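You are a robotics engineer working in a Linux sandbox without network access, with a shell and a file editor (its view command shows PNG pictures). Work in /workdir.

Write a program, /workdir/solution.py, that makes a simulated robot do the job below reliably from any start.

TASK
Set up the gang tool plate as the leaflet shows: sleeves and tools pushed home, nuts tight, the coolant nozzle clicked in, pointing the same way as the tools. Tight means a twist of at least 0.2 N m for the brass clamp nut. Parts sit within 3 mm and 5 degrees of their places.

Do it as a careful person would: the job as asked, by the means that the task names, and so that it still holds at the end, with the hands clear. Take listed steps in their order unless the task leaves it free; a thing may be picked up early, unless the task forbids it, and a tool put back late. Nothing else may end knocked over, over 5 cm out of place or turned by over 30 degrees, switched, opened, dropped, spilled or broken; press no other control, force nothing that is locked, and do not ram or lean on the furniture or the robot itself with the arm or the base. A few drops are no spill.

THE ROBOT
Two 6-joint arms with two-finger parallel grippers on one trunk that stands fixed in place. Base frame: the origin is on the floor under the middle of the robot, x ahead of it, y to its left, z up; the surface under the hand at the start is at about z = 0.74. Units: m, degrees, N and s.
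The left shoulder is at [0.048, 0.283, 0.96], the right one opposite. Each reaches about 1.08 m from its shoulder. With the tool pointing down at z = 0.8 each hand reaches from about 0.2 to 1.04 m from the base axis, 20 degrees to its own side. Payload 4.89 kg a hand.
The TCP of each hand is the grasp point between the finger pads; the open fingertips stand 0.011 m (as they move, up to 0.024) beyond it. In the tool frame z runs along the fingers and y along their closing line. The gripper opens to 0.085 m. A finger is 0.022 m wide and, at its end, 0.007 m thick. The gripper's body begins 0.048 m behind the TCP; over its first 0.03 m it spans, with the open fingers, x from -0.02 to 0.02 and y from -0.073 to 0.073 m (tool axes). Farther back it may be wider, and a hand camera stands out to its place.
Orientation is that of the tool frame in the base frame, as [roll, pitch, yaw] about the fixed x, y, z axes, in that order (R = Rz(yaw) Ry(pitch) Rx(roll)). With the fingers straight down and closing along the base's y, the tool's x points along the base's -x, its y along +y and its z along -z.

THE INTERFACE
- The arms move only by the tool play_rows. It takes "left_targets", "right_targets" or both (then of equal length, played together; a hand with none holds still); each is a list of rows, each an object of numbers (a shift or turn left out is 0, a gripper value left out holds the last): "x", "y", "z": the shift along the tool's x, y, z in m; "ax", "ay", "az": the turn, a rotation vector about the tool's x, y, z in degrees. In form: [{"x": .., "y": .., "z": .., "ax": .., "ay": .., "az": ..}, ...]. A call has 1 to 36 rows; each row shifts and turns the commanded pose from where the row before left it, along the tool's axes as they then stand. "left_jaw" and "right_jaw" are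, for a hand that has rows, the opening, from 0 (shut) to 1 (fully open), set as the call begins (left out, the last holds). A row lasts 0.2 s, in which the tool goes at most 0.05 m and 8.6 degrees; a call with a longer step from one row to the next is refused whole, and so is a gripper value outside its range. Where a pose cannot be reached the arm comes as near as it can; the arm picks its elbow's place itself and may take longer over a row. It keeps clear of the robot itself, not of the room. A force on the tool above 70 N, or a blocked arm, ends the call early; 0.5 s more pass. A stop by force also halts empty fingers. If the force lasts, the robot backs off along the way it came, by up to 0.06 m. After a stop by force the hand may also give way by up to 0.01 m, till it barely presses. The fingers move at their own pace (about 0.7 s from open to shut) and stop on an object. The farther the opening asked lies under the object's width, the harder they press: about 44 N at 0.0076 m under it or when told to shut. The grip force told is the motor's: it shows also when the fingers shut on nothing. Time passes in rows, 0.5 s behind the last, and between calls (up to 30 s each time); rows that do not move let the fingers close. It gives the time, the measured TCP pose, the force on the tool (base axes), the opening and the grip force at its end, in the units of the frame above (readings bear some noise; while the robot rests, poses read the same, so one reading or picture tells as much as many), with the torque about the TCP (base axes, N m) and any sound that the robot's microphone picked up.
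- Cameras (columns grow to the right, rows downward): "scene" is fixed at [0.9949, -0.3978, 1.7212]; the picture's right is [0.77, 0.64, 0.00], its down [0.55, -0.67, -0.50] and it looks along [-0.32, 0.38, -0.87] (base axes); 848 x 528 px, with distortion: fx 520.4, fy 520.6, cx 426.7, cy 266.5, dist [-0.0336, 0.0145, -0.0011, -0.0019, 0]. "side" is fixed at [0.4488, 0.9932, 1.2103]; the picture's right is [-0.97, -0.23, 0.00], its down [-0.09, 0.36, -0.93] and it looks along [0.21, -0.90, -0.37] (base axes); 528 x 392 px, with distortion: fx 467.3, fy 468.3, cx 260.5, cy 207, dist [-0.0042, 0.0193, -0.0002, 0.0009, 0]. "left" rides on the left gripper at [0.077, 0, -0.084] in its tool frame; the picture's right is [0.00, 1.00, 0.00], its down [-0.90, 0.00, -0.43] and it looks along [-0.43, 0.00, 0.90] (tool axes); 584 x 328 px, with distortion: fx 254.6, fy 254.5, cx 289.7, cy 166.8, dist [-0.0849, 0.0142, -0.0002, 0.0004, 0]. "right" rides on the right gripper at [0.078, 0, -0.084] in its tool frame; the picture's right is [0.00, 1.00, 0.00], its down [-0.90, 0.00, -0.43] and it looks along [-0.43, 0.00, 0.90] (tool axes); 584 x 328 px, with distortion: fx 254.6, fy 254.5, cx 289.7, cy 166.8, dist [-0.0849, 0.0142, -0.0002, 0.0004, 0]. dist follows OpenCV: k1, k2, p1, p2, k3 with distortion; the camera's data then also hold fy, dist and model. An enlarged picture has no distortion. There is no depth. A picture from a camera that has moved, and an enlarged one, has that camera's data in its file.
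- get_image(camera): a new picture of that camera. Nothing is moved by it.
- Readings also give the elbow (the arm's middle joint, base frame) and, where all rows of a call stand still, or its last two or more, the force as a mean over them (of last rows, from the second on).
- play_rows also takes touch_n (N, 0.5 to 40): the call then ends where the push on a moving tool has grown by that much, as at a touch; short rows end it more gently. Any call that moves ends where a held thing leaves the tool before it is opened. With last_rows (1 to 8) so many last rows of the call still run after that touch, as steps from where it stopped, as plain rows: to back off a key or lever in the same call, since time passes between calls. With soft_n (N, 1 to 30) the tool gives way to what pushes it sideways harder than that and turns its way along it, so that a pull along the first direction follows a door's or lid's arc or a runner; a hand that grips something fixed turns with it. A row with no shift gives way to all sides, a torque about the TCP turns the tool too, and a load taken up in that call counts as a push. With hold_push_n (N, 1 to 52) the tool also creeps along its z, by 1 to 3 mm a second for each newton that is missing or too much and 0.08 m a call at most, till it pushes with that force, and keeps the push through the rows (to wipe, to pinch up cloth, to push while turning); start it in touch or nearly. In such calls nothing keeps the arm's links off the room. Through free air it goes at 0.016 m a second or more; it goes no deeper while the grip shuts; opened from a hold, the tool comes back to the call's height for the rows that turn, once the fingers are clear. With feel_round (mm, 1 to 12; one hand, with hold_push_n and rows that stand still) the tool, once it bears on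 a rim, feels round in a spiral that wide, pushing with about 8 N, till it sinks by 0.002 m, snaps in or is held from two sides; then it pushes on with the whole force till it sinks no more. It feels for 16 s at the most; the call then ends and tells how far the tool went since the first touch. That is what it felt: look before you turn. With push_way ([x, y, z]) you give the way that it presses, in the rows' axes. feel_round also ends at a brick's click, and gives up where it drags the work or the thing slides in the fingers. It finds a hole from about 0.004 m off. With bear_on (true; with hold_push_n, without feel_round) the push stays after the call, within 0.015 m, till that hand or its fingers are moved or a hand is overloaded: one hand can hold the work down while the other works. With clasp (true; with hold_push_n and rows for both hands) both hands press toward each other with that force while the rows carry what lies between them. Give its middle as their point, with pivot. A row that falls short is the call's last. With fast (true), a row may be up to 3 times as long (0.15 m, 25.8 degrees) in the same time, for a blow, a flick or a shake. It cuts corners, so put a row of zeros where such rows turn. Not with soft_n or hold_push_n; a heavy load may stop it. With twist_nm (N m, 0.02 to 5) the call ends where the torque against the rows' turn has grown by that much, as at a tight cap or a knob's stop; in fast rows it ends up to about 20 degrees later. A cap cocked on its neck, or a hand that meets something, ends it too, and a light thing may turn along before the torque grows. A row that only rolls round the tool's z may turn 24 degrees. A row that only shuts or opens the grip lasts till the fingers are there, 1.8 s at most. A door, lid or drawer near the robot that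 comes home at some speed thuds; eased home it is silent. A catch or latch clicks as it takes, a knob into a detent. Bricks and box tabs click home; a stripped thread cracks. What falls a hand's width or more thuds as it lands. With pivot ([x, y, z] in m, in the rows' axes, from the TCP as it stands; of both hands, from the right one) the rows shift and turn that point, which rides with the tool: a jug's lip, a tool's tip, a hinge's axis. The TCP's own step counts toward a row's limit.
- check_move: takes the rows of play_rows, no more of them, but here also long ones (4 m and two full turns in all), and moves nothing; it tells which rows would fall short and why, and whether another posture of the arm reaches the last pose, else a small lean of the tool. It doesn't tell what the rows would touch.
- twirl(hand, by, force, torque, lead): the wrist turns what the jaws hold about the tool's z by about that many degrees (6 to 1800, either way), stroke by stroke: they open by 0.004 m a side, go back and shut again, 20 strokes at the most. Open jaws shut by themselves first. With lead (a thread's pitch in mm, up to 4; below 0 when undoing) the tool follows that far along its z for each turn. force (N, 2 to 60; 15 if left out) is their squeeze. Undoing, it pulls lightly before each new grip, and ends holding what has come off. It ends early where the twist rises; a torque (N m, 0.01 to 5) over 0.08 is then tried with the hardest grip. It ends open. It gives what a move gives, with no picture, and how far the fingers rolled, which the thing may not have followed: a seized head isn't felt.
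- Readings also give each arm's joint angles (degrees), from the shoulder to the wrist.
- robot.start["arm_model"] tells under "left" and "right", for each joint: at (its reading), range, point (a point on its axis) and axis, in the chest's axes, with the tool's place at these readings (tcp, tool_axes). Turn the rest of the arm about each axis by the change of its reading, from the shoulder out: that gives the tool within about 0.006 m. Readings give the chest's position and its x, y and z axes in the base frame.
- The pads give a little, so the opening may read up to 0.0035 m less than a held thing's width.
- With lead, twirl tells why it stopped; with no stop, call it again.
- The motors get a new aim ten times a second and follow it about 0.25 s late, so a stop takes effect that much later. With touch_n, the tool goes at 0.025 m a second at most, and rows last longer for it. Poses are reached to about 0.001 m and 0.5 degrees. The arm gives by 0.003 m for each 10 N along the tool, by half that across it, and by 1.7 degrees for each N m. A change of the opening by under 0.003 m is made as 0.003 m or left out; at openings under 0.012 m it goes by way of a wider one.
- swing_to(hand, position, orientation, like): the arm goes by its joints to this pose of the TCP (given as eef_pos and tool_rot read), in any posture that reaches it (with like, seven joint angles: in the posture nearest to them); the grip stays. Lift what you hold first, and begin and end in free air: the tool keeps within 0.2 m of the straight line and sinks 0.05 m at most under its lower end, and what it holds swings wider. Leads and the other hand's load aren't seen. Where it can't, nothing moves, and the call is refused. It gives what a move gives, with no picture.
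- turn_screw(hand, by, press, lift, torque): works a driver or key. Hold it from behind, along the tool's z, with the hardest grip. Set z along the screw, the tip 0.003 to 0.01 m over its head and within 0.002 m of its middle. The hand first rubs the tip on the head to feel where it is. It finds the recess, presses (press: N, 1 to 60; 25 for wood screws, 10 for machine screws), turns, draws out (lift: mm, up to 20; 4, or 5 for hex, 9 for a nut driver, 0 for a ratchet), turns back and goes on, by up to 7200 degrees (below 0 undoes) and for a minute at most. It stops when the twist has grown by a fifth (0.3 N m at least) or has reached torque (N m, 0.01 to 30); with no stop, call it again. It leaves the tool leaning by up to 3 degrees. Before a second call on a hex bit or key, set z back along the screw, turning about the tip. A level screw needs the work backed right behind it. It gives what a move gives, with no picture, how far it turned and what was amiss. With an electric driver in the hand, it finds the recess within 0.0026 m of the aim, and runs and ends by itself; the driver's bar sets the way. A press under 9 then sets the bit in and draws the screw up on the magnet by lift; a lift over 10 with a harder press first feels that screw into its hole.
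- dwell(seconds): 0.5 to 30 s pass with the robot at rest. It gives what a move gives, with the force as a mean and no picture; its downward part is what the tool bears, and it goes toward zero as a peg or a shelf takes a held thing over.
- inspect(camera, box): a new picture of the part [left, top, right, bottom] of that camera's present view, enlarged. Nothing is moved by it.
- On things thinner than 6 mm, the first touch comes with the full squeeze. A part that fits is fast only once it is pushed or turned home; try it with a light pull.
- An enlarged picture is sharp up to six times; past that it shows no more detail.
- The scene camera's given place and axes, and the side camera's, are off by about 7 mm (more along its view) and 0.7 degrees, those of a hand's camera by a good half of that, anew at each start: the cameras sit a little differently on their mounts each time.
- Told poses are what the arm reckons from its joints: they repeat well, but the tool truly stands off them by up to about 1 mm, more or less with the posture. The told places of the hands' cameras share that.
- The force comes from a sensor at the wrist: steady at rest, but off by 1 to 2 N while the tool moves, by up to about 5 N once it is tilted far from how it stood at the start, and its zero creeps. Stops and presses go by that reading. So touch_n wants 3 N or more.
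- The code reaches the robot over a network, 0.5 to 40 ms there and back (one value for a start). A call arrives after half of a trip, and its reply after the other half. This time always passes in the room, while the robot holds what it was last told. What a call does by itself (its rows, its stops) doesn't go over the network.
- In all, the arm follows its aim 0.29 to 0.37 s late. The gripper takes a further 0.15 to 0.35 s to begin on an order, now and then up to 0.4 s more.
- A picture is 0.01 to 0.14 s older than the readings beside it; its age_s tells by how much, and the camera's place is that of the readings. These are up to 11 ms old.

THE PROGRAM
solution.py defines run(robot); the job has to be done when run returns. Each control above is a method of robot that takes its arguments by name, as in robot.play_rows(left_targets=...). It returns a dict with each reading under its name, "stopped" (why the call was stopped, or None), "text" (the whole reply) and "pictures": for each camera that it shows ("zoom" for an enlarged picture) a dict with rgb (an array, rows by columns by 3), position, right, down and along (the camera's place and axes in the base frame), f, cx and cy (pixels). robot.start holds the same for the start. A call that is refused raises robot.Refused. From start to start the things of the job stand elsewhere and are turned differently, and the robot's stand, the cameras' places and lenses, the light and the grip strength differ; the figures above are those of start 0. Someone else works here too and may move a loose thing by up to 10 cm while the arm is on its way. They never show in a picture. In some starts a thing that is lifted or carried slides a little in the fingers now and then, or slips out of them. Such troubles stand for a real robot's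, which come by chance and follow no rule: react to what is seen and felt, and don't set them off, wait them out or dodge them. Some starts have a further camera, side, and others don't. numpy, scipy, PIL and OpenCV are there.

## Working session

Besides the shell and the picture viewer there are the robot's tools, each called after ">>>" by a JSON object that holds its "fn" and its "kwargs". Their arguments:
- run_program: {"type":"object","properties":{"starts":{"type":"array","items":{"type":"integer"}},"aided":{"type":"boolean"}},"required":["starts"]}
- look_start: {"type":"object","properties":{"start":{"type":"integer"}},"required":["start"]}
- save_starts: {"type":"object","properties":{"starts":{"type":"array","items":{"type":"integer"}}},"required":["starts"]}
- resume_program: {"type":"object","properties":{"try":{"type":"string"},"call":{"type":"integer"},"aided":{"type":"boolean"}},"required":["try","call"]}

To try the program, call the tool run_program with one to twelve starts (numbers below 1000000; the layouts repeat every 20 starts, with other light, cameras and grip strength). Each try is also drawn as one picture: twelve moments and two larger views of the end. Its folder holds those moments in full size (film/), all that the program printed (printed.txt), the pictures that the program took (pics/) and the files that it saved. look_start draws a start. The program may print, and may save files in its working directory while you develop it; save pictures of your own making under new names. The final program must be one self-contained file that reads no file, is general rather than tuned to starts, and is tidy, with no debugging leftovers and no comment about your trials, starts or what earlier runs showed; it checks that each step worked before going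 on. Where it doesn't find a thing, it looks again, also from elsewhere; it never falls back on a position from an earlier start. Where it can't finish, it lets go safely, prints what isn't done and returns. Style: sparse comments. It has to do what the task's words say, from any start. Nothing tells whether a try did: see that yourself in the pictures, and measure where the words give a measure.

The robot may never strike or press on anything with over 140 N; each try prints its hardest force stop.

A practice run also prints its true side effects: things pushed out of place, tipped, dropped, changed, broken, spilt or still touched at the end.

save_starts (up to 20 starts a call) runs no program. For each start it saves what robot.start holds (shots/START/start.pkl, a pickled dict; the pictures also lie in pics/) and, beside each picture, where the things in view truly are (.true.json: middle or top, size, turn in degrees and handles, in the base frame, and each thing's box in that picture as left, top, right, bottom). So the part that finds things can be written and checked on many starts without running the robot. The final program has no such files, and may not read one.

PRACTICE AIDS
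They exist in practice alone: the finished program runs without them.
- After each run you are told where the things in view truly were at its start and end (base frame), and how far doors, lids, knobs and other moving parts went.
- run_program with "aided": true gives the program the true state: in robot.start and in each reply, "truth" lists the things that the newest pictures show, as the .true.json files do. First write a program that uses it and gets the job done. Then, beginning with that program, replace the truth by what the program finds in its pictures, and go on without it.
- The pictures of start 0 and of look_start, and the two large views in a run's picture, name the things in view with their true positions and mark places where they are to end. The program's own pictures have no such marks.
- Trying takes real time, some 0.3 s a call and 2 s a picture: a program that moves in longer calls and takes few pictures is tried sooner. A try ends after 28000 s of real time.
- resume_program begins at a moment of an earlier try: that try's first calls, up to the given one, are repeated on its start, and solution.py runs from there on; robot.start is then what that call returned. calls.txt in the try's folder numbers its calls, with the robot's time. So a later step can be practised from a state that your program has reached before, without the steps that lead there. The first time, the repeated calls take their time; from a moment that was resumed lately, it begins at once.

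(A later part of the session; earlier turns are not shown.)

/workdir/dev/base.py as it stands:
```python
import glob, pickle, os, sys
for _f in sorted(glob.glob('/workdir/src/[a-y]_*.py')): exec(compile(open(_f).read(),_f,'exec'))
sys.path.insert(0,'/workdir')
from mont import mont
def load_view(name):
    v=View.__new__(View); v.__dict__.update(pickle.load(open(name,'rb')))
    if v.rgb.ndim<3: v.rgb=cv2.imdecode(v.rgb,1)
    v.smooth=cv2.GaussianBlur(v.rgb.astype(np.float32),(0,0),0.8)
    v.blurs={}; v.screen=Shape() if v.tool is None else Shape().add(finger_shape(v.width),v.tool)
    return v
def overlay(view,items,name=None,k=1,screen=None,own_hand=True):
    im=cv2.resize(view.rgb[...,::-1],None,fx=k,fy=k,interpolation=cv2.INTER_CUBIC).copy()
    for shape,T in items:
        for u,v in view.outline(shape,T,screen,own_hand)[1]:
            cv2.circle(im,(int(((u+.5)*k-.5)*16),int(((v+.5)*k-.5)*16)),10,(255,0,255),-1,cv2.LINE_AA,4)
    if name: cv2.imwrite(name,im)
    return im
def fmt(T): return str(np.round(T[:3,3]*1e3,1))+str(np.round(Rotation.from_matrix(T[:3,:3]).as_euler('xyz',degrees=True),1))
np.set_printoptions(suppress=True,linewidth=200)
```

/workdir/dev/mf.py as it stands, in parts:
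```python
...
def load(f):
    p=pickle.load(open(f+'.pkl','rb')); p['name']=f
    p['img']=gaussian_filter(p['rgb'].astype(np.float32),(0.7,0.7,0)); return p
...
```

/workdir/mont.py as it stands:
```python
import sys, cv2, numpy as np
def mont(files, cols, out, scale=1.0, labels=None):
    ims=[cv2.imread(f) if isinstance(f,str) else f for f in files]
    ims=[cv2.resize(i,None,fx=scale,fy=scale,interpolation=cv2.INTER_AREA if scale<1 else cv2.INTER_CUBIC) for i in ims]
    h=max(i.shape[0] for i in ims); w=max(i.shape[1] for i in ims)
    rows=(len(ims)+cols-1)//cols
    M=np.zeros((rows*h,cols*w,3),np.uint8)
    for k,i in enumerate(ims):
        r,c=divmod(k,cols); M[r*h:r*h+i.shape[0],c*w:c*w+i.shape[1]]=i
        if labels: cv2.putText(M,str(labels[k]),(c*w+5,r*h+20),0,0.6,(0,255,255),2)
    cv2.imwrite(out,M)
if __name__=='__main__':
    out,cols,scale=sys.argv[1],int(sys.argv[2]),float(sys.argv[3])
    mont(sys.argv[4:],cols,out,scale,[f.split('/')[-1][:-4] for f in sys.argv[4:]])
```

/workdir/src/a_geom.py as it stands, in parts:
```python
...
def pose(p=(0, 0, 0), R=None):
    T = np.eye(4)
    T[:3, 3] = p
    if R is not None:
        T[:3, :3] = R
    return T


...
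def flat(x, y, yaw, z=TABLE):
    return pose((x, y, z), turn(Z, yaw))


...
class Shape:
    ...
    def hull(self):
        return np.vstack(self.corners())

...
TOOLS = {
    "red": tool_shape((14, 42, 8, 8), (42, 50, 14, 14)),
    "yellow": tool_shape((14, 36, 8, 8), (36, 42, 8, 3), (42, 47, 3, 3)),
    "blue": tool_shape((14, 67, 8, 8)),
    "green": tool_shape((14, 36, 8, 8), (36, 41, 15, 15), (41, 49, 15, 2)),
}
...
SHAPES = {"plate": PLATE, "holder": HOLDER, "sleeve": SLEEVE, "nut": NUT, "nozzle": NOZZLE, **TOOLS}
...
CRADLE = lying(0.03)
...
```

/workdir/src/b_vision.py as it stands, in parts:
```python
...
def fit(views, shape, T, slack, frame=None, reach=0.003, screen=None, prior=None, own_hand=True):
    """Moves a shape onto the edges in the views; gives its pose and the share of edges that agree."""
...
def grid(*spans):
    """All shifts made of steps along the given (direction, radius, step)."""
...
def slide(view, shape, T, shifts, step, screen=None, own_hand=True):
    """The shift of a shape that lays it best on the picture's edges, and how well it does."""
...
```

View /workdir/v/a.png

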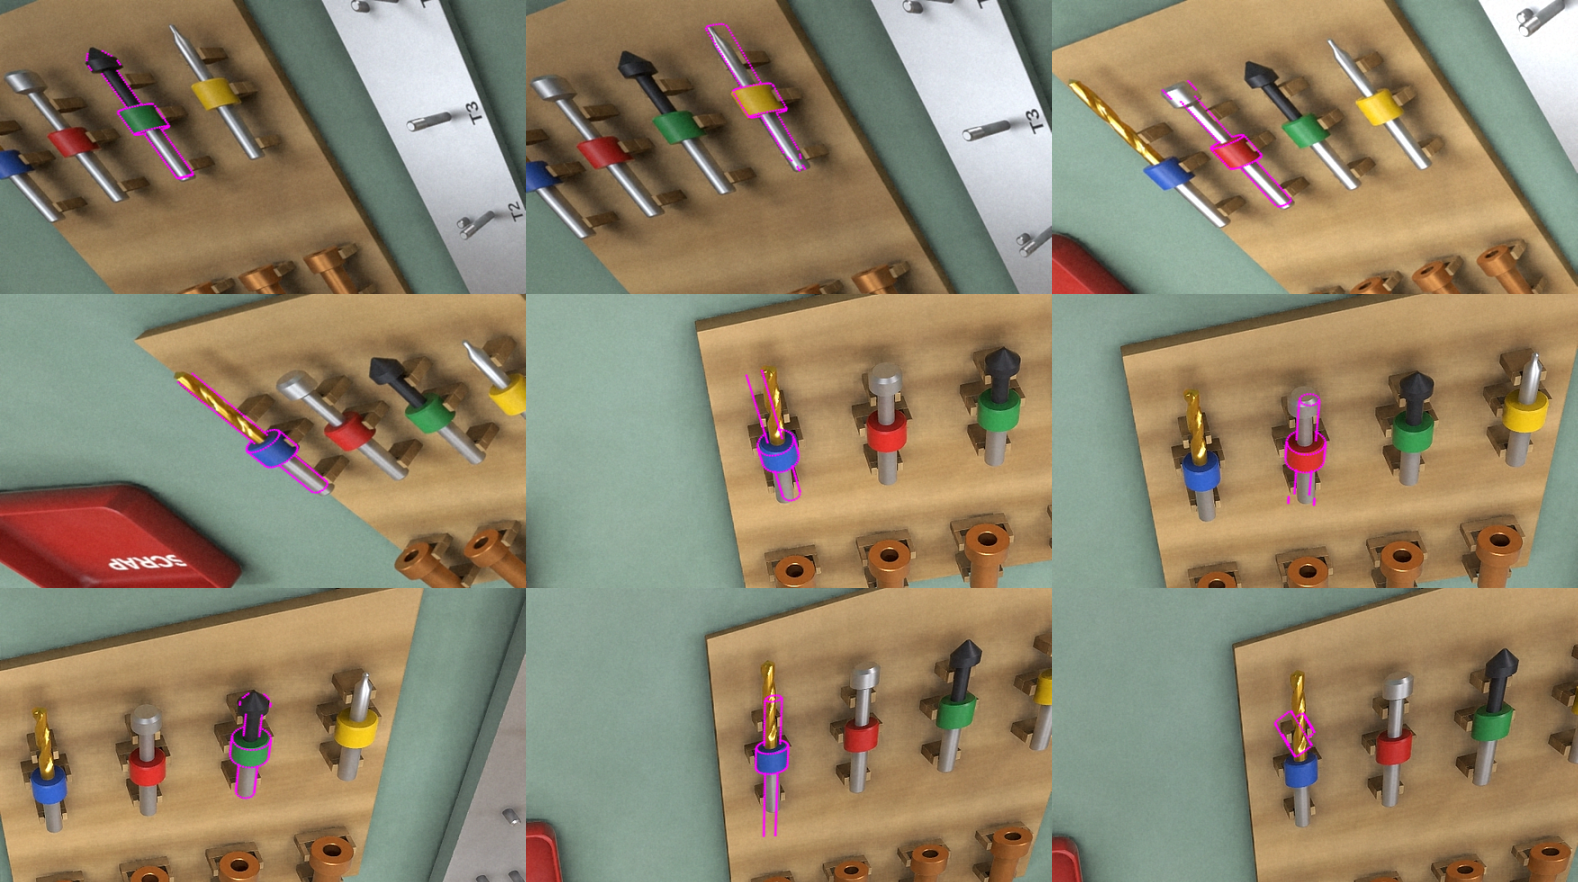

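```bash
cd /workdir && cat > dev/tr.py <<'EOF'
import json
NAMES={'gang tool plate':'plate','split tool holder':'holder','bronze reducing sleeve':'sleeve','red bar stop':'red','yellow center drill':'yellow','blue twist drill':'blue','green countersink':'green','brass clamp nut':'nut'}
def truth_parts(t):
    out=[]
    for o in t:
        k=NAMES.get(o['name'],'nozzle' if 'nozzle' in o['name'] else None)
        if k is None: continue
        c=np.array(o['centre'])
        if k in('holder','nut','plate'): T=flat(c[0],c[1],o['yaw'])
        elif k=='nozzle': T=flat(c[0],c[1],o['yaw'])
        else:
            H=SHAPES[k].hull(); mid=(H[:,2].min()+H[:,2].max())/2
            T=flat(c[0],c[1],o['yaw']+90)@CRADLE@pose((0,0,-mid))
        out.append((k,T))
    return out
def all_truth(n):
    seen=[]
    for f in sorted(glob.glob(f'/workdir/shots/{n}/pics/*.true.json')):
        d=json.load(open(f)); d=d if isinstance(d,list) else d.get('things',d)
        for o in d:
            if not any(o['name']==s['name'] and o['centre']==s['centre'] for s in seen): seen.append(o)
    return seen
EOF
cat > dev/t9.py <<'EOF'
exec(open('dev/base.py').read()); exec(open('dev/tr.py').read())
TP=truth_parts(all_truth(1))
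ims=[]
for n in ['013','018','024','026','027','032']:
    v=load_view(f'runs/013_start1/{n}_identify.pkl'); it=[]
    for k,T in TP:
        if k in TOOLS:
            T2=slide(v,SHAPES[k],T,grid((X,.008,.001),(Y,.008,.001)),.001)[0]
            T2,s=fit([v],SHAPES[k],T2,(10,10,.4,.3,.3,3),reach=.002); it.append((SHAPES[k],T2)); print(n,k,round(s,2),(T2[:3,3]-T[:3,3]).round(4)*1e3, end='; ')
    print()
    ims.append(overlay(v,it,k=1.5))
mont(ims,2,'v/a.png',0.9)
EOF
python dev/t9.py
```

```text
013 red 0.76 [-2.9 -0.1  0. ]; 013 yellow 0.79 [-3.  -0.5 -0. ]; 013 blue 0.77 [-2.3  0.8  0. ]; 013 green 0.78 [-2.1  0.2 -0. ]; 
018 red 0.7 [-3.  -0.5 -0. ]; 018 yellow 0.77 [-2.9 -0.8 -0. ]; 018 blue 0.81 [-2.4  0.2 -0. ]; 018 green 0.78 [-2.2 -0.2 -0. ]; 
024 red 0.67 [-3.5  0.9 -0. ]; 024 yellow 0.75 [-3.6  0.5  0. ]; 024 blue 0.75 [-3.2  1.8 -0.1]; 024 green 0.73 [-2.9  1.1 -0.1]; 
026 red 0.81 [-3.5  0.1 -0. ]; 026 yellow 0.0 [0. 0. 0.]; 026 blue 0.75 [-2.9  0.8 -0. ]; 026 green 0.82 [-2.9  0.4 -0. ]; 
027 red 0.79 [-3.6 -0.2 -0. ]; 027 yellow 0.87 [-3.9 -0.5  0. ]; 027 blue 0.73 [-3.   0.6 -0. ]; 027 green 0.79 [-3.   0.1 -0. ]; 
032 red 0.66 [-3.6 -1.1 -0. ]; 032 yellow 0.76 [-3.  -0.9  0. ]; 032 blue 0.76 [-3.  -0.4 -0. ]; 032 green 0.77 [-3.  -0.8 -0. ]; 
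```

View /workdir/v/a.png

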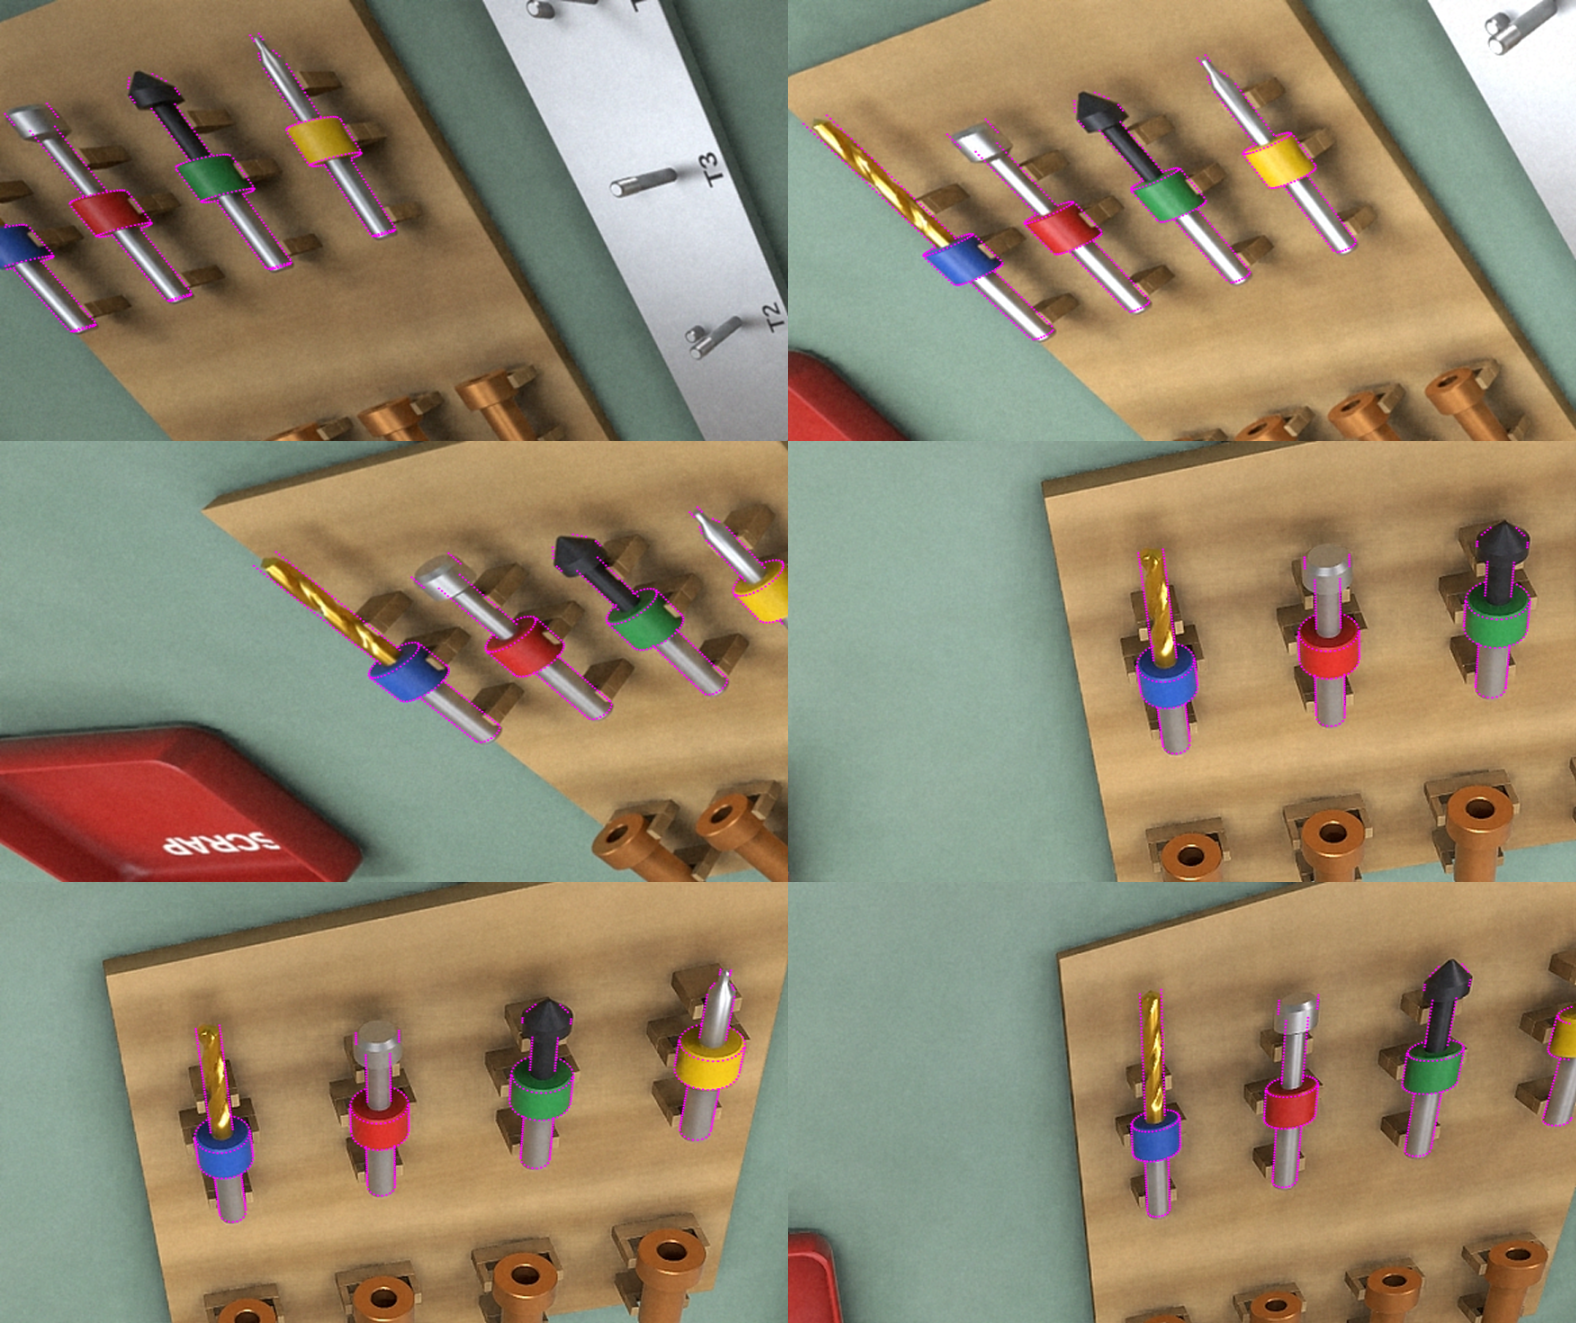

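```bash
cd /workdir && cat dev/ex.py dev/m2.py dev/m3.py dev/m4.py dev/m5.py | cut -c1-260
```

```text
import numpy as np, pickle, cv2
from scipy.spatial.transform import Rotation as Rot
def down(yaw, lean=0):
    """tool x (camera side) points along yaw; lean>0 tips the fingers toward tool x"""
    c,s=np.cos(np.radians(yaw)),np.sin(np.radians(yaw))
    R=np.array([[c,s,0],[s,-c,0],[0,0,-1.]])
    return R@Rot.from_euler('y',lean,degrees=True).as_matrix()
class Ex:
    def __init__(s,robot):
        s.r=robot; s.last=robot.start; s.n=0; s.log=[]
    def pose(s,h):
        return np.array(s.last[h+'_eef_pos']),Rot.from_euler('xyz',s.last[h+'_tool_rot'],degrees=True).as_matrix()
    def play(s,h,rows,jaw=None,**kw):
        a={h+'_targets':rows}
        if jaw is not None: a[h+'_jaw']=float(jaw)
        s.last=s.r.play_rows(**a,**kw)
        return s.last
    def show(s,h,tag=''):
        L=s.last
        print(tag,L['t'],L[h+'_eef_pos'],L[h+'_tool_rot'],'F',L[h+'_force'],'T',L[h+'_wrist_torque'],'w',L[h+'_grip_width'],L[h+'_gripper_force'],L['stopped'],
              [l for l in L['text'].split('\n') if not l.startswith(('left','right','chest','t:'))])
    def go(s,h,p,R=None,jaw=None,step=0.04,ang=8,fine=True,hold=0,**kw):
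        for it in range(3):
            p0,R0=s.pose(h)
            R1=R0 if R is None else R
            R=R1
            d=np.array(p)-p0; rv=Rot.from_matrix(R0.T@R1).as_rotvec()
            if it and np.linalg.norm(d)<3e-4 and np.degrees(np.linalg.norm(rv))<0.15: break
            n=int(max(1,np.ceil(np.linalg.norm(d)/step),np.ceil(np.degrees(np.linalg.norm(rv))/ang)))
            rows=[]
            for k in range(n):
                Rk=R0@Rot.from_rotvec(rv*k/n).as_matrix()
                t=Rk.T@d/n; a=np.degrees(rv/n)
                rows.append(dict(zip(['x','y','z','ax','ay','az'],map(float,[*t,*a]))))
            rows+=[{}]*hold
            for k in range(0,len(rows),36):
                s.play(h,rows[k:k+36],jaw,**kw)
                if s.last['stopped']: print('stopped',s.last['stopped']); return False
            if not fine or kw: break
        return True
    def shot(s,cam,name,box=None):
        r=s.r.get_image(camera=cam) if box is None else s.r.inspect(camera=cam,box=[int(b) for b in box])
        p=r['pictures'][cam if box is None else 'zoom']
        p=dict(p); p['state']={k:v for k,v in s.last.items() if k not in('pictures',)}; p['cam']=cam
        pickle.dump(p,open(name+'.pkl','wb'))
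        cv2.imwrite(name+'.png',p['rgb'][...,::-1])
        return p
    def aim(s,h,target,yaw,dist,elev):
        """camera looks at target from dist, from azimuth yaw, elev degrees over level"""
        lean=-(90-elev)+25.5
        R=down(yaw,lean)
        along=R@np.array([-0.4305,0,0.9026])
        c=np.array(target)-along*dist
        return c-R@np.array([0.077,0,-0.084]),R
def proj(p,X):
    X=np.atleast_2d(X)-p['position']
    z=X@p['along']; x=X@p['right']/z; y=X@p['down']/z
    if 'dist' in p:
        k1,k2,p1,p2,k3=p['dist']; r2=x*x+y*y; g=1+k1*r2+k2*r2*r2+k3*r2**3
        x,y=x*g+2*p1*x*y+p2*(r2+2*x*x),y*g+p1*(r2+2*y*y)+2*p2*x*y
    return np.stack([p['f']*x+p['cx'],p.get('fy',p['f'])*y+p['cy']],1)
def box_at(p,X,half):
    u,v=proj(p,X)[0]; H,W=p['rgb'].shape[:2]
    z=(np.array(X)-p['position'])@p['along']; h=half*p['f']/z; w=h*W/H
    return [max(0,u-w),max(0,v-h),min(W,u+w),min(H,v+h)]
from mf import *
D='/workdir/runs/003_start14/'
V=[load(D+n) for n in ['plate_top_z','plate_a_z','plate_a1','plate_a2','plate_a_w','plate_top_w']]
def plate(d):
    o=[box([0,0,d['th']/2],[d['L'],d['W'],d['th']]),ring([d['nx'],d['ny'],d['th']],[0,0,1],d['nd'])]
    for i in range(4):
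        x=d['s0']+i*d['pitch']
        o+=[cyl([x,d['sy'],d['th']],[x,d['sy'],68.5],d['sd'],''),ring([x,d['sy'],70],[0,0,1],d['td']),cyl([x+d['px'],d['py'],d['th']],[x+d['px'],d['py'],d['ph']],d['pd'],'')]
    return o
def model(d,p):
    return place(plate(d),Rz(d['a']),np.array([d['x'],d['y'],740])*1e-3),[d['c%d'%i] for i in range(6)]
par=dict(x=589,y=-136,a=-4,th=14,L=310,W=70,nx=135,ny=8,nd=8,s0=-106,pitch=68,sy=-13,sd=6,td=4,px=0,py=8,ph=23,pd=6,**{'c%d'%i:0 for i in range(6)})
pr={'x':(589,.5),'y':(-136,.5),'c3':(0,1),'c4':(0,1),'c5':(0,1)}
par=fit(V,model,par,['c0','c1','c2','c3','c4','c5','a','x','y','s0','pitch','sy'],rngs=(15,10,8,5),prior=pr)
par=fit(V,model,par,[k for k in par if k not in('ph','L')],prior=pr,rngs=(6,4,3,2,2))
draw(V[:4],model,par,'/workdir/v/a.png',2,k=1.5)
cc={k:v for k,v in par.items() if k[0]=='c'}
V=[load(D+n) for n in ['sl_top_z','sl_a_z','sl_b_z','tool_top_z','tool_a_z','tool_b_z']]
X=[1,0,0]
def sleeve(d): return [cyl([0,0,0],[-d['fl'],0,0],d['fd']),cyl([0,0,0],[d['bl'],0,0],d['bd'],'b'),ring([-d['fl'],0,0],X,d['id'])]
def tool(d,i): return [cyl([0,0,0],[-d['cl'],0,0],d['cd']),cyl([0,0,0],[d['kl'],0,0],d['kd'],'b')]
def model(d,p):
    R=Rz(d['a']); t=np.array([d['x'],d['y'],0])*1e-3; o=[]
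    for i in range(4):
        o+=place(sleeve(d),R,t+R@np.array([0,(i-1.5)*d['pitch'],d['z']])*1e-3)
        o+=place(tool(d,i),R,t+R@np.array([d['tx'],(i-1.5)*d['pitch'],d['z2']])*1e-3)
    o+=place([box([d['rx'],0,744],[d['rl'],d['rw'],d['rt']])],R,t)
    return o,[d['c%d'%i] for i in range(6)]
par=dict(x=696.6,y=-358.7,a=-10,z=770,z2=770,pitch=56,tx=-110,fl=14,fd=24,bl=32,bd=16,id=10,cl=14,cd=20,kl=30,kd=10,rx=-66,rl=222,rw=230,rt=8,**cc)
par=fit(V,model,par,['x','y','a','tx','rx','rl','rw'],rngs=(25,15,8))
par=fit(V,model,par,[k for k in par if k[:2] not in('c0','c1','c2','c3','c4','c5')],rngs=(8,5,3,2))
draw(V,model,par,'/workdir/v/b.png',2,k=1.5)
from mf import *
D='/workdir/runs/006_start14/'; D3='/workdir/runs/003_start14/'
cl=[0.66,0.82,5.51,0.13,-0.14,0.76]; cr=[2.42,0.64,-2.15,0.07,0.29,-0.09]
def tri(obs):
    A=np.zeros((3,3)); b=np.zeros(3)
    for q,uv in obs:
        d=onplane(q,uv,0.7)-q['position']; d/=np.linalg.norm(d); M=np.eye(3)-np.outer(d,d); A+=M; b+=M@q['position']
    return np.linalg.solve(A,b)*1e3
V=[load(D+n) for n in ['noz_top_z','noz_a_z','noz_b_z','noz_c_z']]; Q=[cam(v,cl) for v in V]
pts={'spig':[(110,199),(92,192),None,(511,115)],'tip':[(409,90),(426,86),(203,45),(185,220)],'b1':[(304,233),(302,216),(374,159),(274,92)],'b2':[(351,230),(349,212),(373,118),(214,100)],'b3':[(391,204),(395,191),(347,75),(177,130)],'b4':[(407,160),(420,158),(2
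X={k:tri([(q,uv) for q,uv in zip(Q,v) if uv]) for k,v in pts.items()}
a=X['top']-X['spig']; a/=np.linalg.norm(a); p=X['tip']-X['spig']; p-=a*(p@a); p/=np.linalg.norm(p)
for k,v in X.items(): print(k,v.round(1),((v-X['spig'])@np.stack([p,np.cross(a,p),a],1)).round(1))
R0=np.stack([p,np.cross(a,p),a],1); print(R0.round(3))
def noz(d):
    t0=np.array([d['t0x'],0,d['t0z']]); t1=np.array([d['t1x'],0,d['t1z']])
    return [cyl([0,0,0],[0,0,-d['sl']],d['sd'],'b'),cyl([0,0,0],[0,0,d['bl']],d['bd']),cyl([0,0,d['bl']],[0,0,d['bl']+15],d['hd'],''),cyl(t0,t1,d['d0'],'b',d['d1'])]
def model(d,p): return place(noz(d),R0@Rot.from_rotvec(np.radians([d['rx'],d['ry'],d['rz']])).as_matrix(),np.array([d['x'],d['y'],d['z']])*1e-3),cl
o=X['spig']+a*8
par=dict(x=o[0],y=o[1],z=o[2],rx=0,ry=0,rz=0,sl=8,sd=8,bl=30,bd=22,hd=9,t0x=28,t0z=75,t1x=45,t1z=72,d0=11,d1=4)
par=fit(V,model,par,list(par),rngs=(12,8,5,3,2),prior={'t0x':(28,.1)})
V2=[load(D+'nut_low_z'),load(D3+'nut_a_z'),load(D3+'nut_top_z')]
draw(V,model,par,'/workdir/v/a.png',2)
def nut(d): return [cyl([0,0,d['f']],[0,0,16],d['D']),cyl([0,0,0],[0,0,d['f']],d['fd'],'a'),ring([0,0,16],[0,0,1],d['id'])]
def model(d,p): return place(nut(d),np.eye(3),np.array([d['x'],d['y'],d['z']])*1e-3),cl
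par=dict(x=825,y=217,z=740,f=5,D=24.5,fd=15,id=7.5)
par=fit(V2,model,par,list(par),rngs=(15,10,6,4,3))
draw(V2,model,par,'/workdir/v/b.png',3)
V=[load(D+'crad2_z'),load(D3+'sl_top_z'),load(D3+'sl_a_z'),load(D3+'sl_b_z'),load(D+'crad_z'),load(D3+'tool_b_z'),load(D3+'tool_top_z')]
X=[1,0,0]
def model(d,p):
    R=Rz(-9.77); t=np.array([d['x'],d['y'],d['z']])*1e-3; o=[]
    for i in range(4):
        s=[cyl([0,0,0],[-12,0,0],24),cyl([0,0,0],[34,0,0],16,'b'),ring([-12,0,0],X,10)]
        s+=[box([d['sx'],sg*d['sy'],d['sz']-4],[d['sl'],d['sw'],8]) for sg in(1,-1)]
        o+=place(s,R,t+R@np.array([0,(i-1.5)*56,0])*1e-3)
        s=[cyl([0,0,0],[-14,0,0],20),cyl([0,0,0],[31,0,0],10,'b')]
        s+=[box([d['cx'],sg*d['cy'],d['cz']-4],[d['sl'],d['sw'],8]) for sg in(1,-1)]
        o+=place(s,R,t+R@np.array([d['tx'],(i-1.5)*56,0])*1e-3)
    return o,cr
par=dict(x=695.5,y=-358.46,z=770.3,tx=-110,sx=-6,sy=13.5,sz=-4,sl=6,sw=3,cx=-7,cy=11.5,cz=-4)
par=fit(V,model,par,['x','y','z','tx'],rngs=(8,4))
par=fit(V,model,par,list(par),rngs=(8,5,3))
draw([V[0],V[3],V[4],V[5]],model,par,'/workdir/v/c.png',2,1.5)
exec(open('m3.py').read().split("def noz")[0])
def noz(d):
    t0=np.array([d['t0x'],0,d['t0z']]); t1=np.array([d['t1x'],0,d['t1z']])
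    return [cyl([0,0,0],[0,0,-d['sl']],d['sd'],'b'),cyl([0,0,0],[0,0,d['bl']],d['bd']),cyl([0,0,d['bl']],[0,0,d['bl']+15],d['hd'],''),cyl(t0,t1,d['d0'],'b',d['d1'])]
def model(d,p): return place(noz(d),R0@Rot.from_rotvec(np.radians([d['rx'],d['ry'],d['rz']])).as_matrix(),np.array([d['x'],d['y'],d['z']])*1e-3),cl
o=X['spig']+a*9
par=dict(x=o[0],y=o[1],z=o[2],rx=0,ry=0,rz=0,sl=8.5,sd=8,bl=30,bd=20,hd=9,t0x=34,t0z=78.5,t1x=48.9,t1z=76,d0=11,d1=4)
par=fit(V,model,par,list(par),rngs=(6,5,3,2),prior={'t0x':(34,.1)})
draw(V,model,par,'/workdir/v/a.png',3)
V=[load(D+'crad2_z'),load(D3+'sl_top_z'),load(D3+'sl_a_z'),load(D3+'sl_b_z'),load(D+'crad_z'),load(D3+'tool_b_z'),load(D3+'tool_top_z')]
X=[1,0,0]
for k,sel in enumerate([[0,3],[4,5]]):
  def model(d,p):
    R=Rz(-9.77); n=p['name'][-8:]; t=np.array([d['x'+n],d['y'+n],d['z']])*1e-3; o=[]
    for i in range(4):
      if k==0:
        s=[cyl([0,0,0],[-12,0,0],24),cyl([0,0,0],[34,0,0],16,'b'),ring([-12,0,0],X,10)]
        s+=[box([d['sx'],sg*d['sy'],d['sz']-5],[6,3,10]) for sg in(1,-1)]+[box([d['rx'],sg*d['ry'],d['rz']-4],[6,3,8]) for sg in(1,-1)]
        o+=place(s,R,t+R@np.array([0,(i-1.5)*56,0])*1e-3)
      else:
        s=[cyl([0,0,0],[-14,0,0],20),cyl([0,0,0],[31,0,0],10,'b')]
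        s+=[box([d['sx'],sg*d['sy'],d['sz']-5],[6,3,10]) for sg in(1,-1)]+[box([d['rx'],sg*d['ry'],d['rz']-2.5],[6,3,5]) for sg in(1,-1)]
        o+=place(s,R,t+R@np.array([-110,(i-1.5)*56,0])*1e-3)
    return o,cr
  W=[V[i] for i in sel]
  par=dict(z=770.3,sx=-6-k,sy=14-2*k,sz=0,rx=26-2*k,ry=10-3*k,rz=0)
  for w in W: par['x'+w['name'][-8:]]=695.5; par['y'+w['name'][-8:]]=-358.5
  par=fit(W,model,par,[q for q in par if q[0] in 'xy'],rngs=(8,5,3))
  par=fit(W,model,par,[q for q in par if q!='z'],rngs=(6,5,3))
  draw(W,model,par,'/workdir/v/%s.png'%'bc'[k],2,1.5)
from mf import *
D4='/workdir/runs/004_start14/'; cl=[0.66,0.82,5.51,0.13,-0.14,0.76]
V=[load(D4+n) for n in ['jaw08','jaw23','jaw39','jaw51','jaw68','jaw85']]
def model(d,p):
    s=p['state']; R=Rot.from_euler('xyz',s['left_tool_rot'],degrees=True).as_matrix(); w=s['left_grip_width']*1e3+d['dw']
    tip=d['tip']+np.sqrt(57.5**2-(w/2-5.5)**2)-44
    o=[box([d['x'],d['y']+sg*(w/2+d['t']/2),tip-d['L']/2],[22,d['t'],d['L']]) for sg in(1,-1)]
    return place(o,R,np.array(s['left_eef_pos'])),cl
par=dict(x=0,y=0,tip=11,dw=0,t=7,L=37.5)
par=fit(V,model,par,list(par),rngs=(8,5,3,2))
draw(V,model,par,'/workdir/v/d.png',3)
for v in V[:1]:
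    s=v['state']; R=Rot.from_euler('xyz',s['left_tool_rot'],degrees=True).as_matrix(); print((v['position']-s['left_eef_pos'])@R,v['along']@R,v['right']@R)
exec(open('m3.py').read().split("V=[load")[0])
Q=[cam(load(D+n),cl) for n in('easel_a_w','easel_b_w')]
def und(q,uv):
    K=np.array([[q['f'],0,q['cx']],[0,q['fy'],q['cy']],[0,0,1]]); return cv2.undistortPoints(np.array([[uv]],float),K,q['dist'],P=K)[0,0]
import pickle
sc=pickle.load(open('/workdir/shots/14/start.pkl','rb'))['pictures']['scene']
for n,obs in dict(bl=[(Q[0],(396,100)),(Q[1],(297,82))],br=[(Q[0],(175,107)),(Q[1],(223,191))],tr=[(Q[0],(171,268)),(Q[1],(267,298))],tl=[(sc,(110,121)),(Q[1],(390,258))]).items():
    print(n,tri([(q,und(q,uv)) for q,uv in obs]).round(0))
print(onplane(Q[1],und(Q[1],(382,119)),0.74))
```

```bash
cd /workdir && cat dev/x0.py | cut -c1-220; for r in 010 011 012; do echo == $r; sed -n '/^def run/,$p' runs/${r}_start17/solution.py | cut -c1-200 | head -34; done; grep -h -i "twirl\|rolled\|heard" runs/01[012]_start17/printed.txt | cut -c1-420 | head -6
```

```text
exec(open('/workdir/dev/base.py').read())
REST=(20,20,0.7,0.1,0.1,10)
def cal(arm):
    V=[]
    for w in (0.085,0.05,0.02):
        arm.grip(w); V.append(arm.view(apply(arm.pose,pad_shape(w).edges[:,:3])))
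    arm.correction=calibrate(V); print(arm.name,'cal',fmt(arm.correction))
def park(arm): 
    up(arm); arm.move(pose((0.45,0.55*arm.side,1.0),down(180)))
def up(arm,z=0.92):
    if arm.aim[2,3]<z: arm.shift([0,0,z-arm.aim[2,3]])
def over(arm,T,z=0.92,**k):
    up(arm,z); arm.move(shifted(T,[0,0,max(0,z-T[2,3])]),T,**k)
def locate(arm,shape,T,r=0.005,slack=REST,screen=None,tag='loc',frame=None):
    v=arm.view(apply(T,shape.points(0.02)))
    T1=slide(v,shape,T,grid((X,r,0.001),(Y,r,0.001)),0.001,screen)[0] if r else T
    T1,q=fit([v],shape,T1,slack,frame=frame,reach=0.002,screen=screen,prior=T)
    n=save_view(v,tag); overlay(v,[(shape,T1)],n+'.png',1.5,screen); print(n,fmt(T1),round(q,2),(difference(T1,T)[:3]*1e3).round(1))
    return T1
def truth(robot):
    t=robot.start['truth']
    return t
def dump(rig,**k):
    pickle.dump(dict(k,cal=[a.correction for a in rig.arms],aim=[a.aim for a in rig.arms],mount=[a.mount for a in rig.arms],lens=[a.lens for a in rig.arms] and None),open('state.pkl','wb'))
def resume(robot,run):
    if True:
        robot.start['pictures']={h:robot.get_image(camera=h)['pictures'][h] for h in ('left','right')}
    rig=Rig(robot); S=pickle.load(open(f'/workdir/runs/{run}/state.pkl','rb'))
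    for a,c in zip(rig.arms,S['cal']): a.correction=c
    return rig,S
def show(arm,tag=''):
    L=arm.rig.last; h=arm.name
    print(tag,L['t'],L[h+'_eef_pos'],'F',L[h+'_force'],'T',L[h+'_wrist_torque'],'w',L[h+'_grip_width'],L[h+'_gripper_force'],(L['stopped'] or '')[:60],
          [l[:260] for l in L['text'].split('\n') if not l.startswith(('left','right','chest','t:','stopped in row'))] or '')
def lying(x,y,yaw,z=0.770): return pose((x,y,z),turn(Z,yaw-90)@turn(X,-90))
== 010
def run(robot):
    rig,S=resume(robot,'008_start17'); P=S['P']; P[2,3]=0.74
    arm=rig.left; cal(arm)
    T=flat(0.62,-0.075,0)
    g=pose((0,0,0.005+fingertip(0.025)),down(180))
    over(arm,shifted(T@g,[0,0,0.05]),jaw=0.05); T=locate(arm,NUT,T,0.006,(9,9,.4,.1,.1,.01))
    arm.move(T@g,speed=0.015); T=locate(arm,NUT,T,0,(9,9,.4,.1,.1,.01))
    arm.grip(0); show(arm,'grip'); G=inv(arm.pose)@T
    goal=P@seat('nut',0); goal[:3,:3]=np.eye(3)
    over(arm,shifted(goal@g,[0,0,0.025]),z=0.87); show(arm,'over')
    Tw=locate(arm,NUT,arm.pose@G,0,(2,.5,2,1,3,.01),tag='held',frame=arm.pose[:3,:3]); G=inv(arm.pose)@Tw; print('G',fmt(G))
    U=Shape().add(HOLDER,np.eye(4)).rod((14,-9,40),(14,-9,53.5),5.8)
    H=locate(arm,U,P@seat('holder',0),0.003,(3,3,.4,.1,.1,2),Shape().add(NUT,Tw),tag='holder'); c=(H@inv(seat('holder'))@seat('nut'))[:3,3]
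    arm.settle(G[:3,3],c+[0,0,0.018],-Z)
    arm.shift([0,0,-0.018],speed=0.002,touch_n=4); show(arm,'touch'); print('nut above seat',(apply(arm.pose,G[:3,3])-c)*1e3)
    for k in range(5):
        r=rig.call('twirl',hand='left',by=720,force=15,torque=0.35,lead=1.0); show(arm,'twirl'); arm.resync(); print(r['left_tool_rot'],list(r.keys())[-6:])
        T=locate(arm,NUT,pose(c+[0,0,max(0,arm.pose[2,3]-g[2,3]-c[2])]),0,(.3,.3,5,.1,.1,.01)); print('nut above seat',(T[:3,3]-c)*1e3)
        if 'torque' in r['text'].split('chest axes')[-1] and k>1: break
    park(arm); dump(rig,P=P)
    arm.move(pose((0.62,0.2,0.98),down(180,-10))); save_view(arm.view(),'noz'); cv2.imwrite('noz.png',arm.view().rgb[...,::-1])
== 011
def run(robot):
    rig,S=resume(robot,'010_start17'); P=S['P']
    v=load_view('/workdir/runs/010_start17/009_noz.pkl')
    arm=rig.left; v=arm.view()
    rgb=v.rgb.astype(int); 
    b=v.on_level(load_view('/workdir/runs/010_start17/009_noz.pkl').project(np.zeros(3))*0+[374,201],0.75)[0]; t=v.on_level([380,230],0.745)[0]
    yaw=heading(t-b)-np.degrees(np.arctan2(49,60)); T=flat(*(b-level(yaw)*0.015)[:2],yaw)@LY
    arm.grip(0.06); arm.move(pose(apply(T,[0,0,0.03])+[0,0,0.09],down(180))); T=find_nozzle(arm,T)
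    g=pose(apply(T,[0,0,0.015])*[1,1,0]+[0,0,0.742+fingertip(0.02)],down(min((heading(T[:3,2]),heading(T[:3,2])+180),key=lambda y:abs(wrap(y-180)))))
    arm.grip(0.04); arm.move(shifted(g,[0,0,0.03]),g,speed=0.015); arm.grip(0); show(arm,'grip'); G=inv(arm.pose)@T
    arm.shift([0,0,0.07]); T=flat(0.52,-0.03,-110)@LY
    arm.move(shifted(T@inv(G),[0,0,0.07]),shifted(T@inv(G),[0,0,0.005])); arm.shift([0,0,-0.008],speed=0.002,touch_n=3); arm.grip(0.04); park(arm)
    arm=rig.right; cal(arm); arm.grip(0.045)
    over(arm,pose(apply(T,[0,0,0.03])+[0,0,0.09],down(180))); T=find_nozzle(arm,T)
    goal=P@seat('nozzle'); a=52
    def grasp(T):
        L=flat(*T[:2,3],heading(T[:3,2]),0.75); R=L[:3,:3]@down(180,a)
        return pose(apply(L,[0.017,0,0.002])-R[:,2]*(fingertip(0.02)-0.008),R)
    g=grasp(T); G=inv(g)@T; print('post',posture(-1,g)[:3],posture(-1,goal@inv(G))[:3],'low',apply(g,hand_shape(0.03).points())[:,2].min(),apply(goal@inv(G),hand_shape(0.03).points())[:,2].min())
    arm.move(shifted(g,[0,0,0.09])); arm.move(shifted(g,[0,0,0.03]),speed=0.02)
    T=locate(arm,NOZZLE,T,0.003,(3,3,.4,2,2,3)); g=grasp(T)
    arm.move(shifted(g,[0,0,0.01]),g,speed=0.005,touch_n=5); show(arm,'at')
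    arm.grip(0); show(arm,'grip'); G=inv(arm.pose)@T
    arm.shift([0,0,0.12]); arm.move(shifted(goal@inv(G),[0,0,0.12])); arm.move(shifted(goal@inv(G),[0,0,0.025]),speed=0.02); show(arm,'over')
    Tw=locate(arm,NOZZLE,arm.pose@G,0,(2,.3,2,.5,4,.5),tag='held',frame=arm.pose[:3,:3]); G=inv(arm.pose)@Tw
    P=locate(arm,PLATE,P,0.002,(2,2,.4,.1,.1,.5),Shape().add(NOZZLE,Tw),tag='plate'); goal=P@seat('nozzle')
    v=arm.view(); cv2.imwrite('pre.png',v.rgb[...,::-1])
    arm.move(shifted(goal@inv(G),[0,0,0.014]),speed=0.005); arm.settle(apply(G,[0,0,-0.009]),goal[:3,3]+[0,0,0.003],-Z)
    dump(rig,P=P,G=G)
    for n in (5,10,15,20):
        arm.shift([0,0,-0.016],speed=0.002,touch_n=n); show(arm,'push'); print(fmt(inv(goal)@arm.pose@G))
        if 'click' in rig.last['text'] or arm.force[2]>45: break
    Tw=locate(arm,NOZZLE,arm.pose@G,0,(2,.3,2,.5,4,.5),tag='held',frame=arm.pose[:3,:3]); print(fmt(inv(goal)@Tw))
    arm.shift([0,0,0.002+arm.force[2]*0.0002]); rig.call('dwell',seconds=0.5); show(arm,'eased'); print(fmt(inv(goal)@arm.pose@G))
== 012
def run(robot):
    rig,S=resume(robot,'010_start17'); P=S['P']
    v=load_view('/workdir/runs/010_start17/009_noz.pkl')
    arm=rig.left; v=arm.view()
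    rgb=v.rgb.astype(int); 
    b=v.on_level(load_view('/workdir/runs/010_start17/009_noz.pkl').project(np.zeros(3))*0+[374,201],0.75)[0]; t=v.on_level([380,230],0.745)[0]
    yaw=heading(t-b)-np.degrees(np.arctan2(49,60)); T=flat(*(b-level(yaw)*0.015)[:2],yaw)@LY
    arm.grip(0.06); arm.move(pose(apply(T,[0,0,0.03])+[0,0,0.09],down(180))); T=find_nozzle(arm,T)
    g=pose(apply(T,[0,0,0.015])*[1,1,0]+[0,0,0.742+fingertip(0.02)],down(min((heading(T[:3,2]),heading(T[:3,2])+180),key=lambda y:abs(wrap(y-180)))))
    arm.grip(0.04); arm.move(shifted(g,[0,0,0.03]),g,speed=0.015); arm.grip(0); show(arm,'grip'); G=inv(arm.pose)@T
    arm.shift([0,0,0.07]); T=flat(0.52,-0.03,-110)@LY
    arm.move(shifted(T@inv(G),[0,0,0.07]),shifted(T@inv(G),[0,0,0.005])); arm.shift([0,0,-0.008],speed=0.002,touch_n=3); arm.grip(0.04); park(arm)
    arm=rig.right; cal(arm); arm.grip(0.045)
    over(arm,pose(apply(T,[0,0,0.03])+[0,0,0.09],down(180))); T=find_nozzle(arm,T)
    goal=P@seat('nozzle'); a=52
    def grasp(T):
        L=flat(*T[:2,3],heading(T[:3,2]),0.75); R=L[:3,:3]@down(180,a)
        return pose(apply(L,[0.017,0,0.002])-R[:,2]*(fingertip(0.02)-0.008),R)
    g=grasp(T); G=inv(g)@T; print('post',posture(-1,g)[:3],posture(-1,goal@inv(G))[:3],'low',apply(g,hand_shape(0.03).points())[:,2].min(),apply(goal@inv(G),hand_shape(0.03).points())[:,2].min())
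    arm.move(shifted(g,[0,0,0.09])); arm.move(shifted(g,[0,0,0.03]),speed=0.02)
    T=locate(arm,NOZZLE,T,0.003,(3,3,.4,2,2,3)); g=grasp(T)
    arm.move(shifted(g,[0,0,0.01]),g,speed=0.005,touch_n=5); show(arm,'at')
    arm.grip(0); show(arm,'grip'); G=inv(arm.pose)@T
    arm.shift([0,0,0.12]); arm.move(shifted(goal@inv(G),[0,0,0.12])); arm.move(shifted(goal@inv(G),[0,0,0.025]),speed=0.02); show(arm,'over')
    Tw=locate(arm,NOZZLE,arm.pose@G,0,(2,.3,2,.5,4,.5),tag='held',frame=arm.pose[:3,:3]); G=inv(arm.pose)@Tw
    P=locate(arm,PLATE,P,0.002,(2,2,.4,.1,.1,.5),Shape().add(NOZZLE,Tw),tag='plate'); goal=P@seat('nozzle')
    v=arm.view(); cv2.imwrite('pre.png',v.rgb[...,::-1])
    arm.move(shifted(goal@inv(G),[0,0,0.014]),speed=0.005); arm.settle(apply(G,[0,0,-0.009]),goal[:3,3]+[0,0,0.003],-Z)
    dump(rig,P=P,G=G)
    for n in (5,10,15,20):
        arm.shift([0,0,-0.016],speed=0.002,touch_n=n); show(arm,'push'); print(fmt(inv(goal)@arm.pose@G))
        if 'click' in rig.last['text'] or arm.force[2]>45: break
    Tw=locate(arm,NOZZLE,arm.pose@G,0,(2,.3,2,.5,4,.5),tag='held',frame=arm.pose[:3,:3]); print(fmt(inv(goal)@Tw))
    arm.shift([0,0,0.002+arm.force[2]*0.0002]); rig.call('dwell',seconds=0.5); show(arm,'eased'); print(fmt(inv(goal)@arm.pose@G))
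twirl 267.4 [0.7059, 0.0665, 0.8296] F [0.1, 0.2, 0.4] T [-0.03, 0.02, 0.0] w 0.0377 0.1  ['fingers rolled: 720.0', 'strokes: 6']
[179.4, 0.3, -179.5] ['right_elbow', 'chest position', 'chest axes', 'fingers rolled', 'strokes', 'pictures']
twirl 321.8 [0.7052, 0.0662, 0.8288] F [-0.1, 0.6, 0.0] T [-0.09, -0.01, 0.0] w 0.0372 0.1  ['fingers rolled: 720.0', 'strokes: 6']
[178.5, 0.1, -178.9] ['right_elbow', 'chest position', 'chest axes', 'fingers rolled', 'strokes', 'pictures']
twirl 378.0 [0.7053, 0.0663, 0.8274] F [-0.2, 0.4, -0.3] T [-0.07, -0.04, -0.01] w 0.0372 0.0  ['fingers rolled: 720.0', 'strokes: 6']
[178.8, 0.2, -178.5] ['right_elbow', 'chest position', 'chest axes', 'fingers rolled', 'strokes', 'pictures']
```

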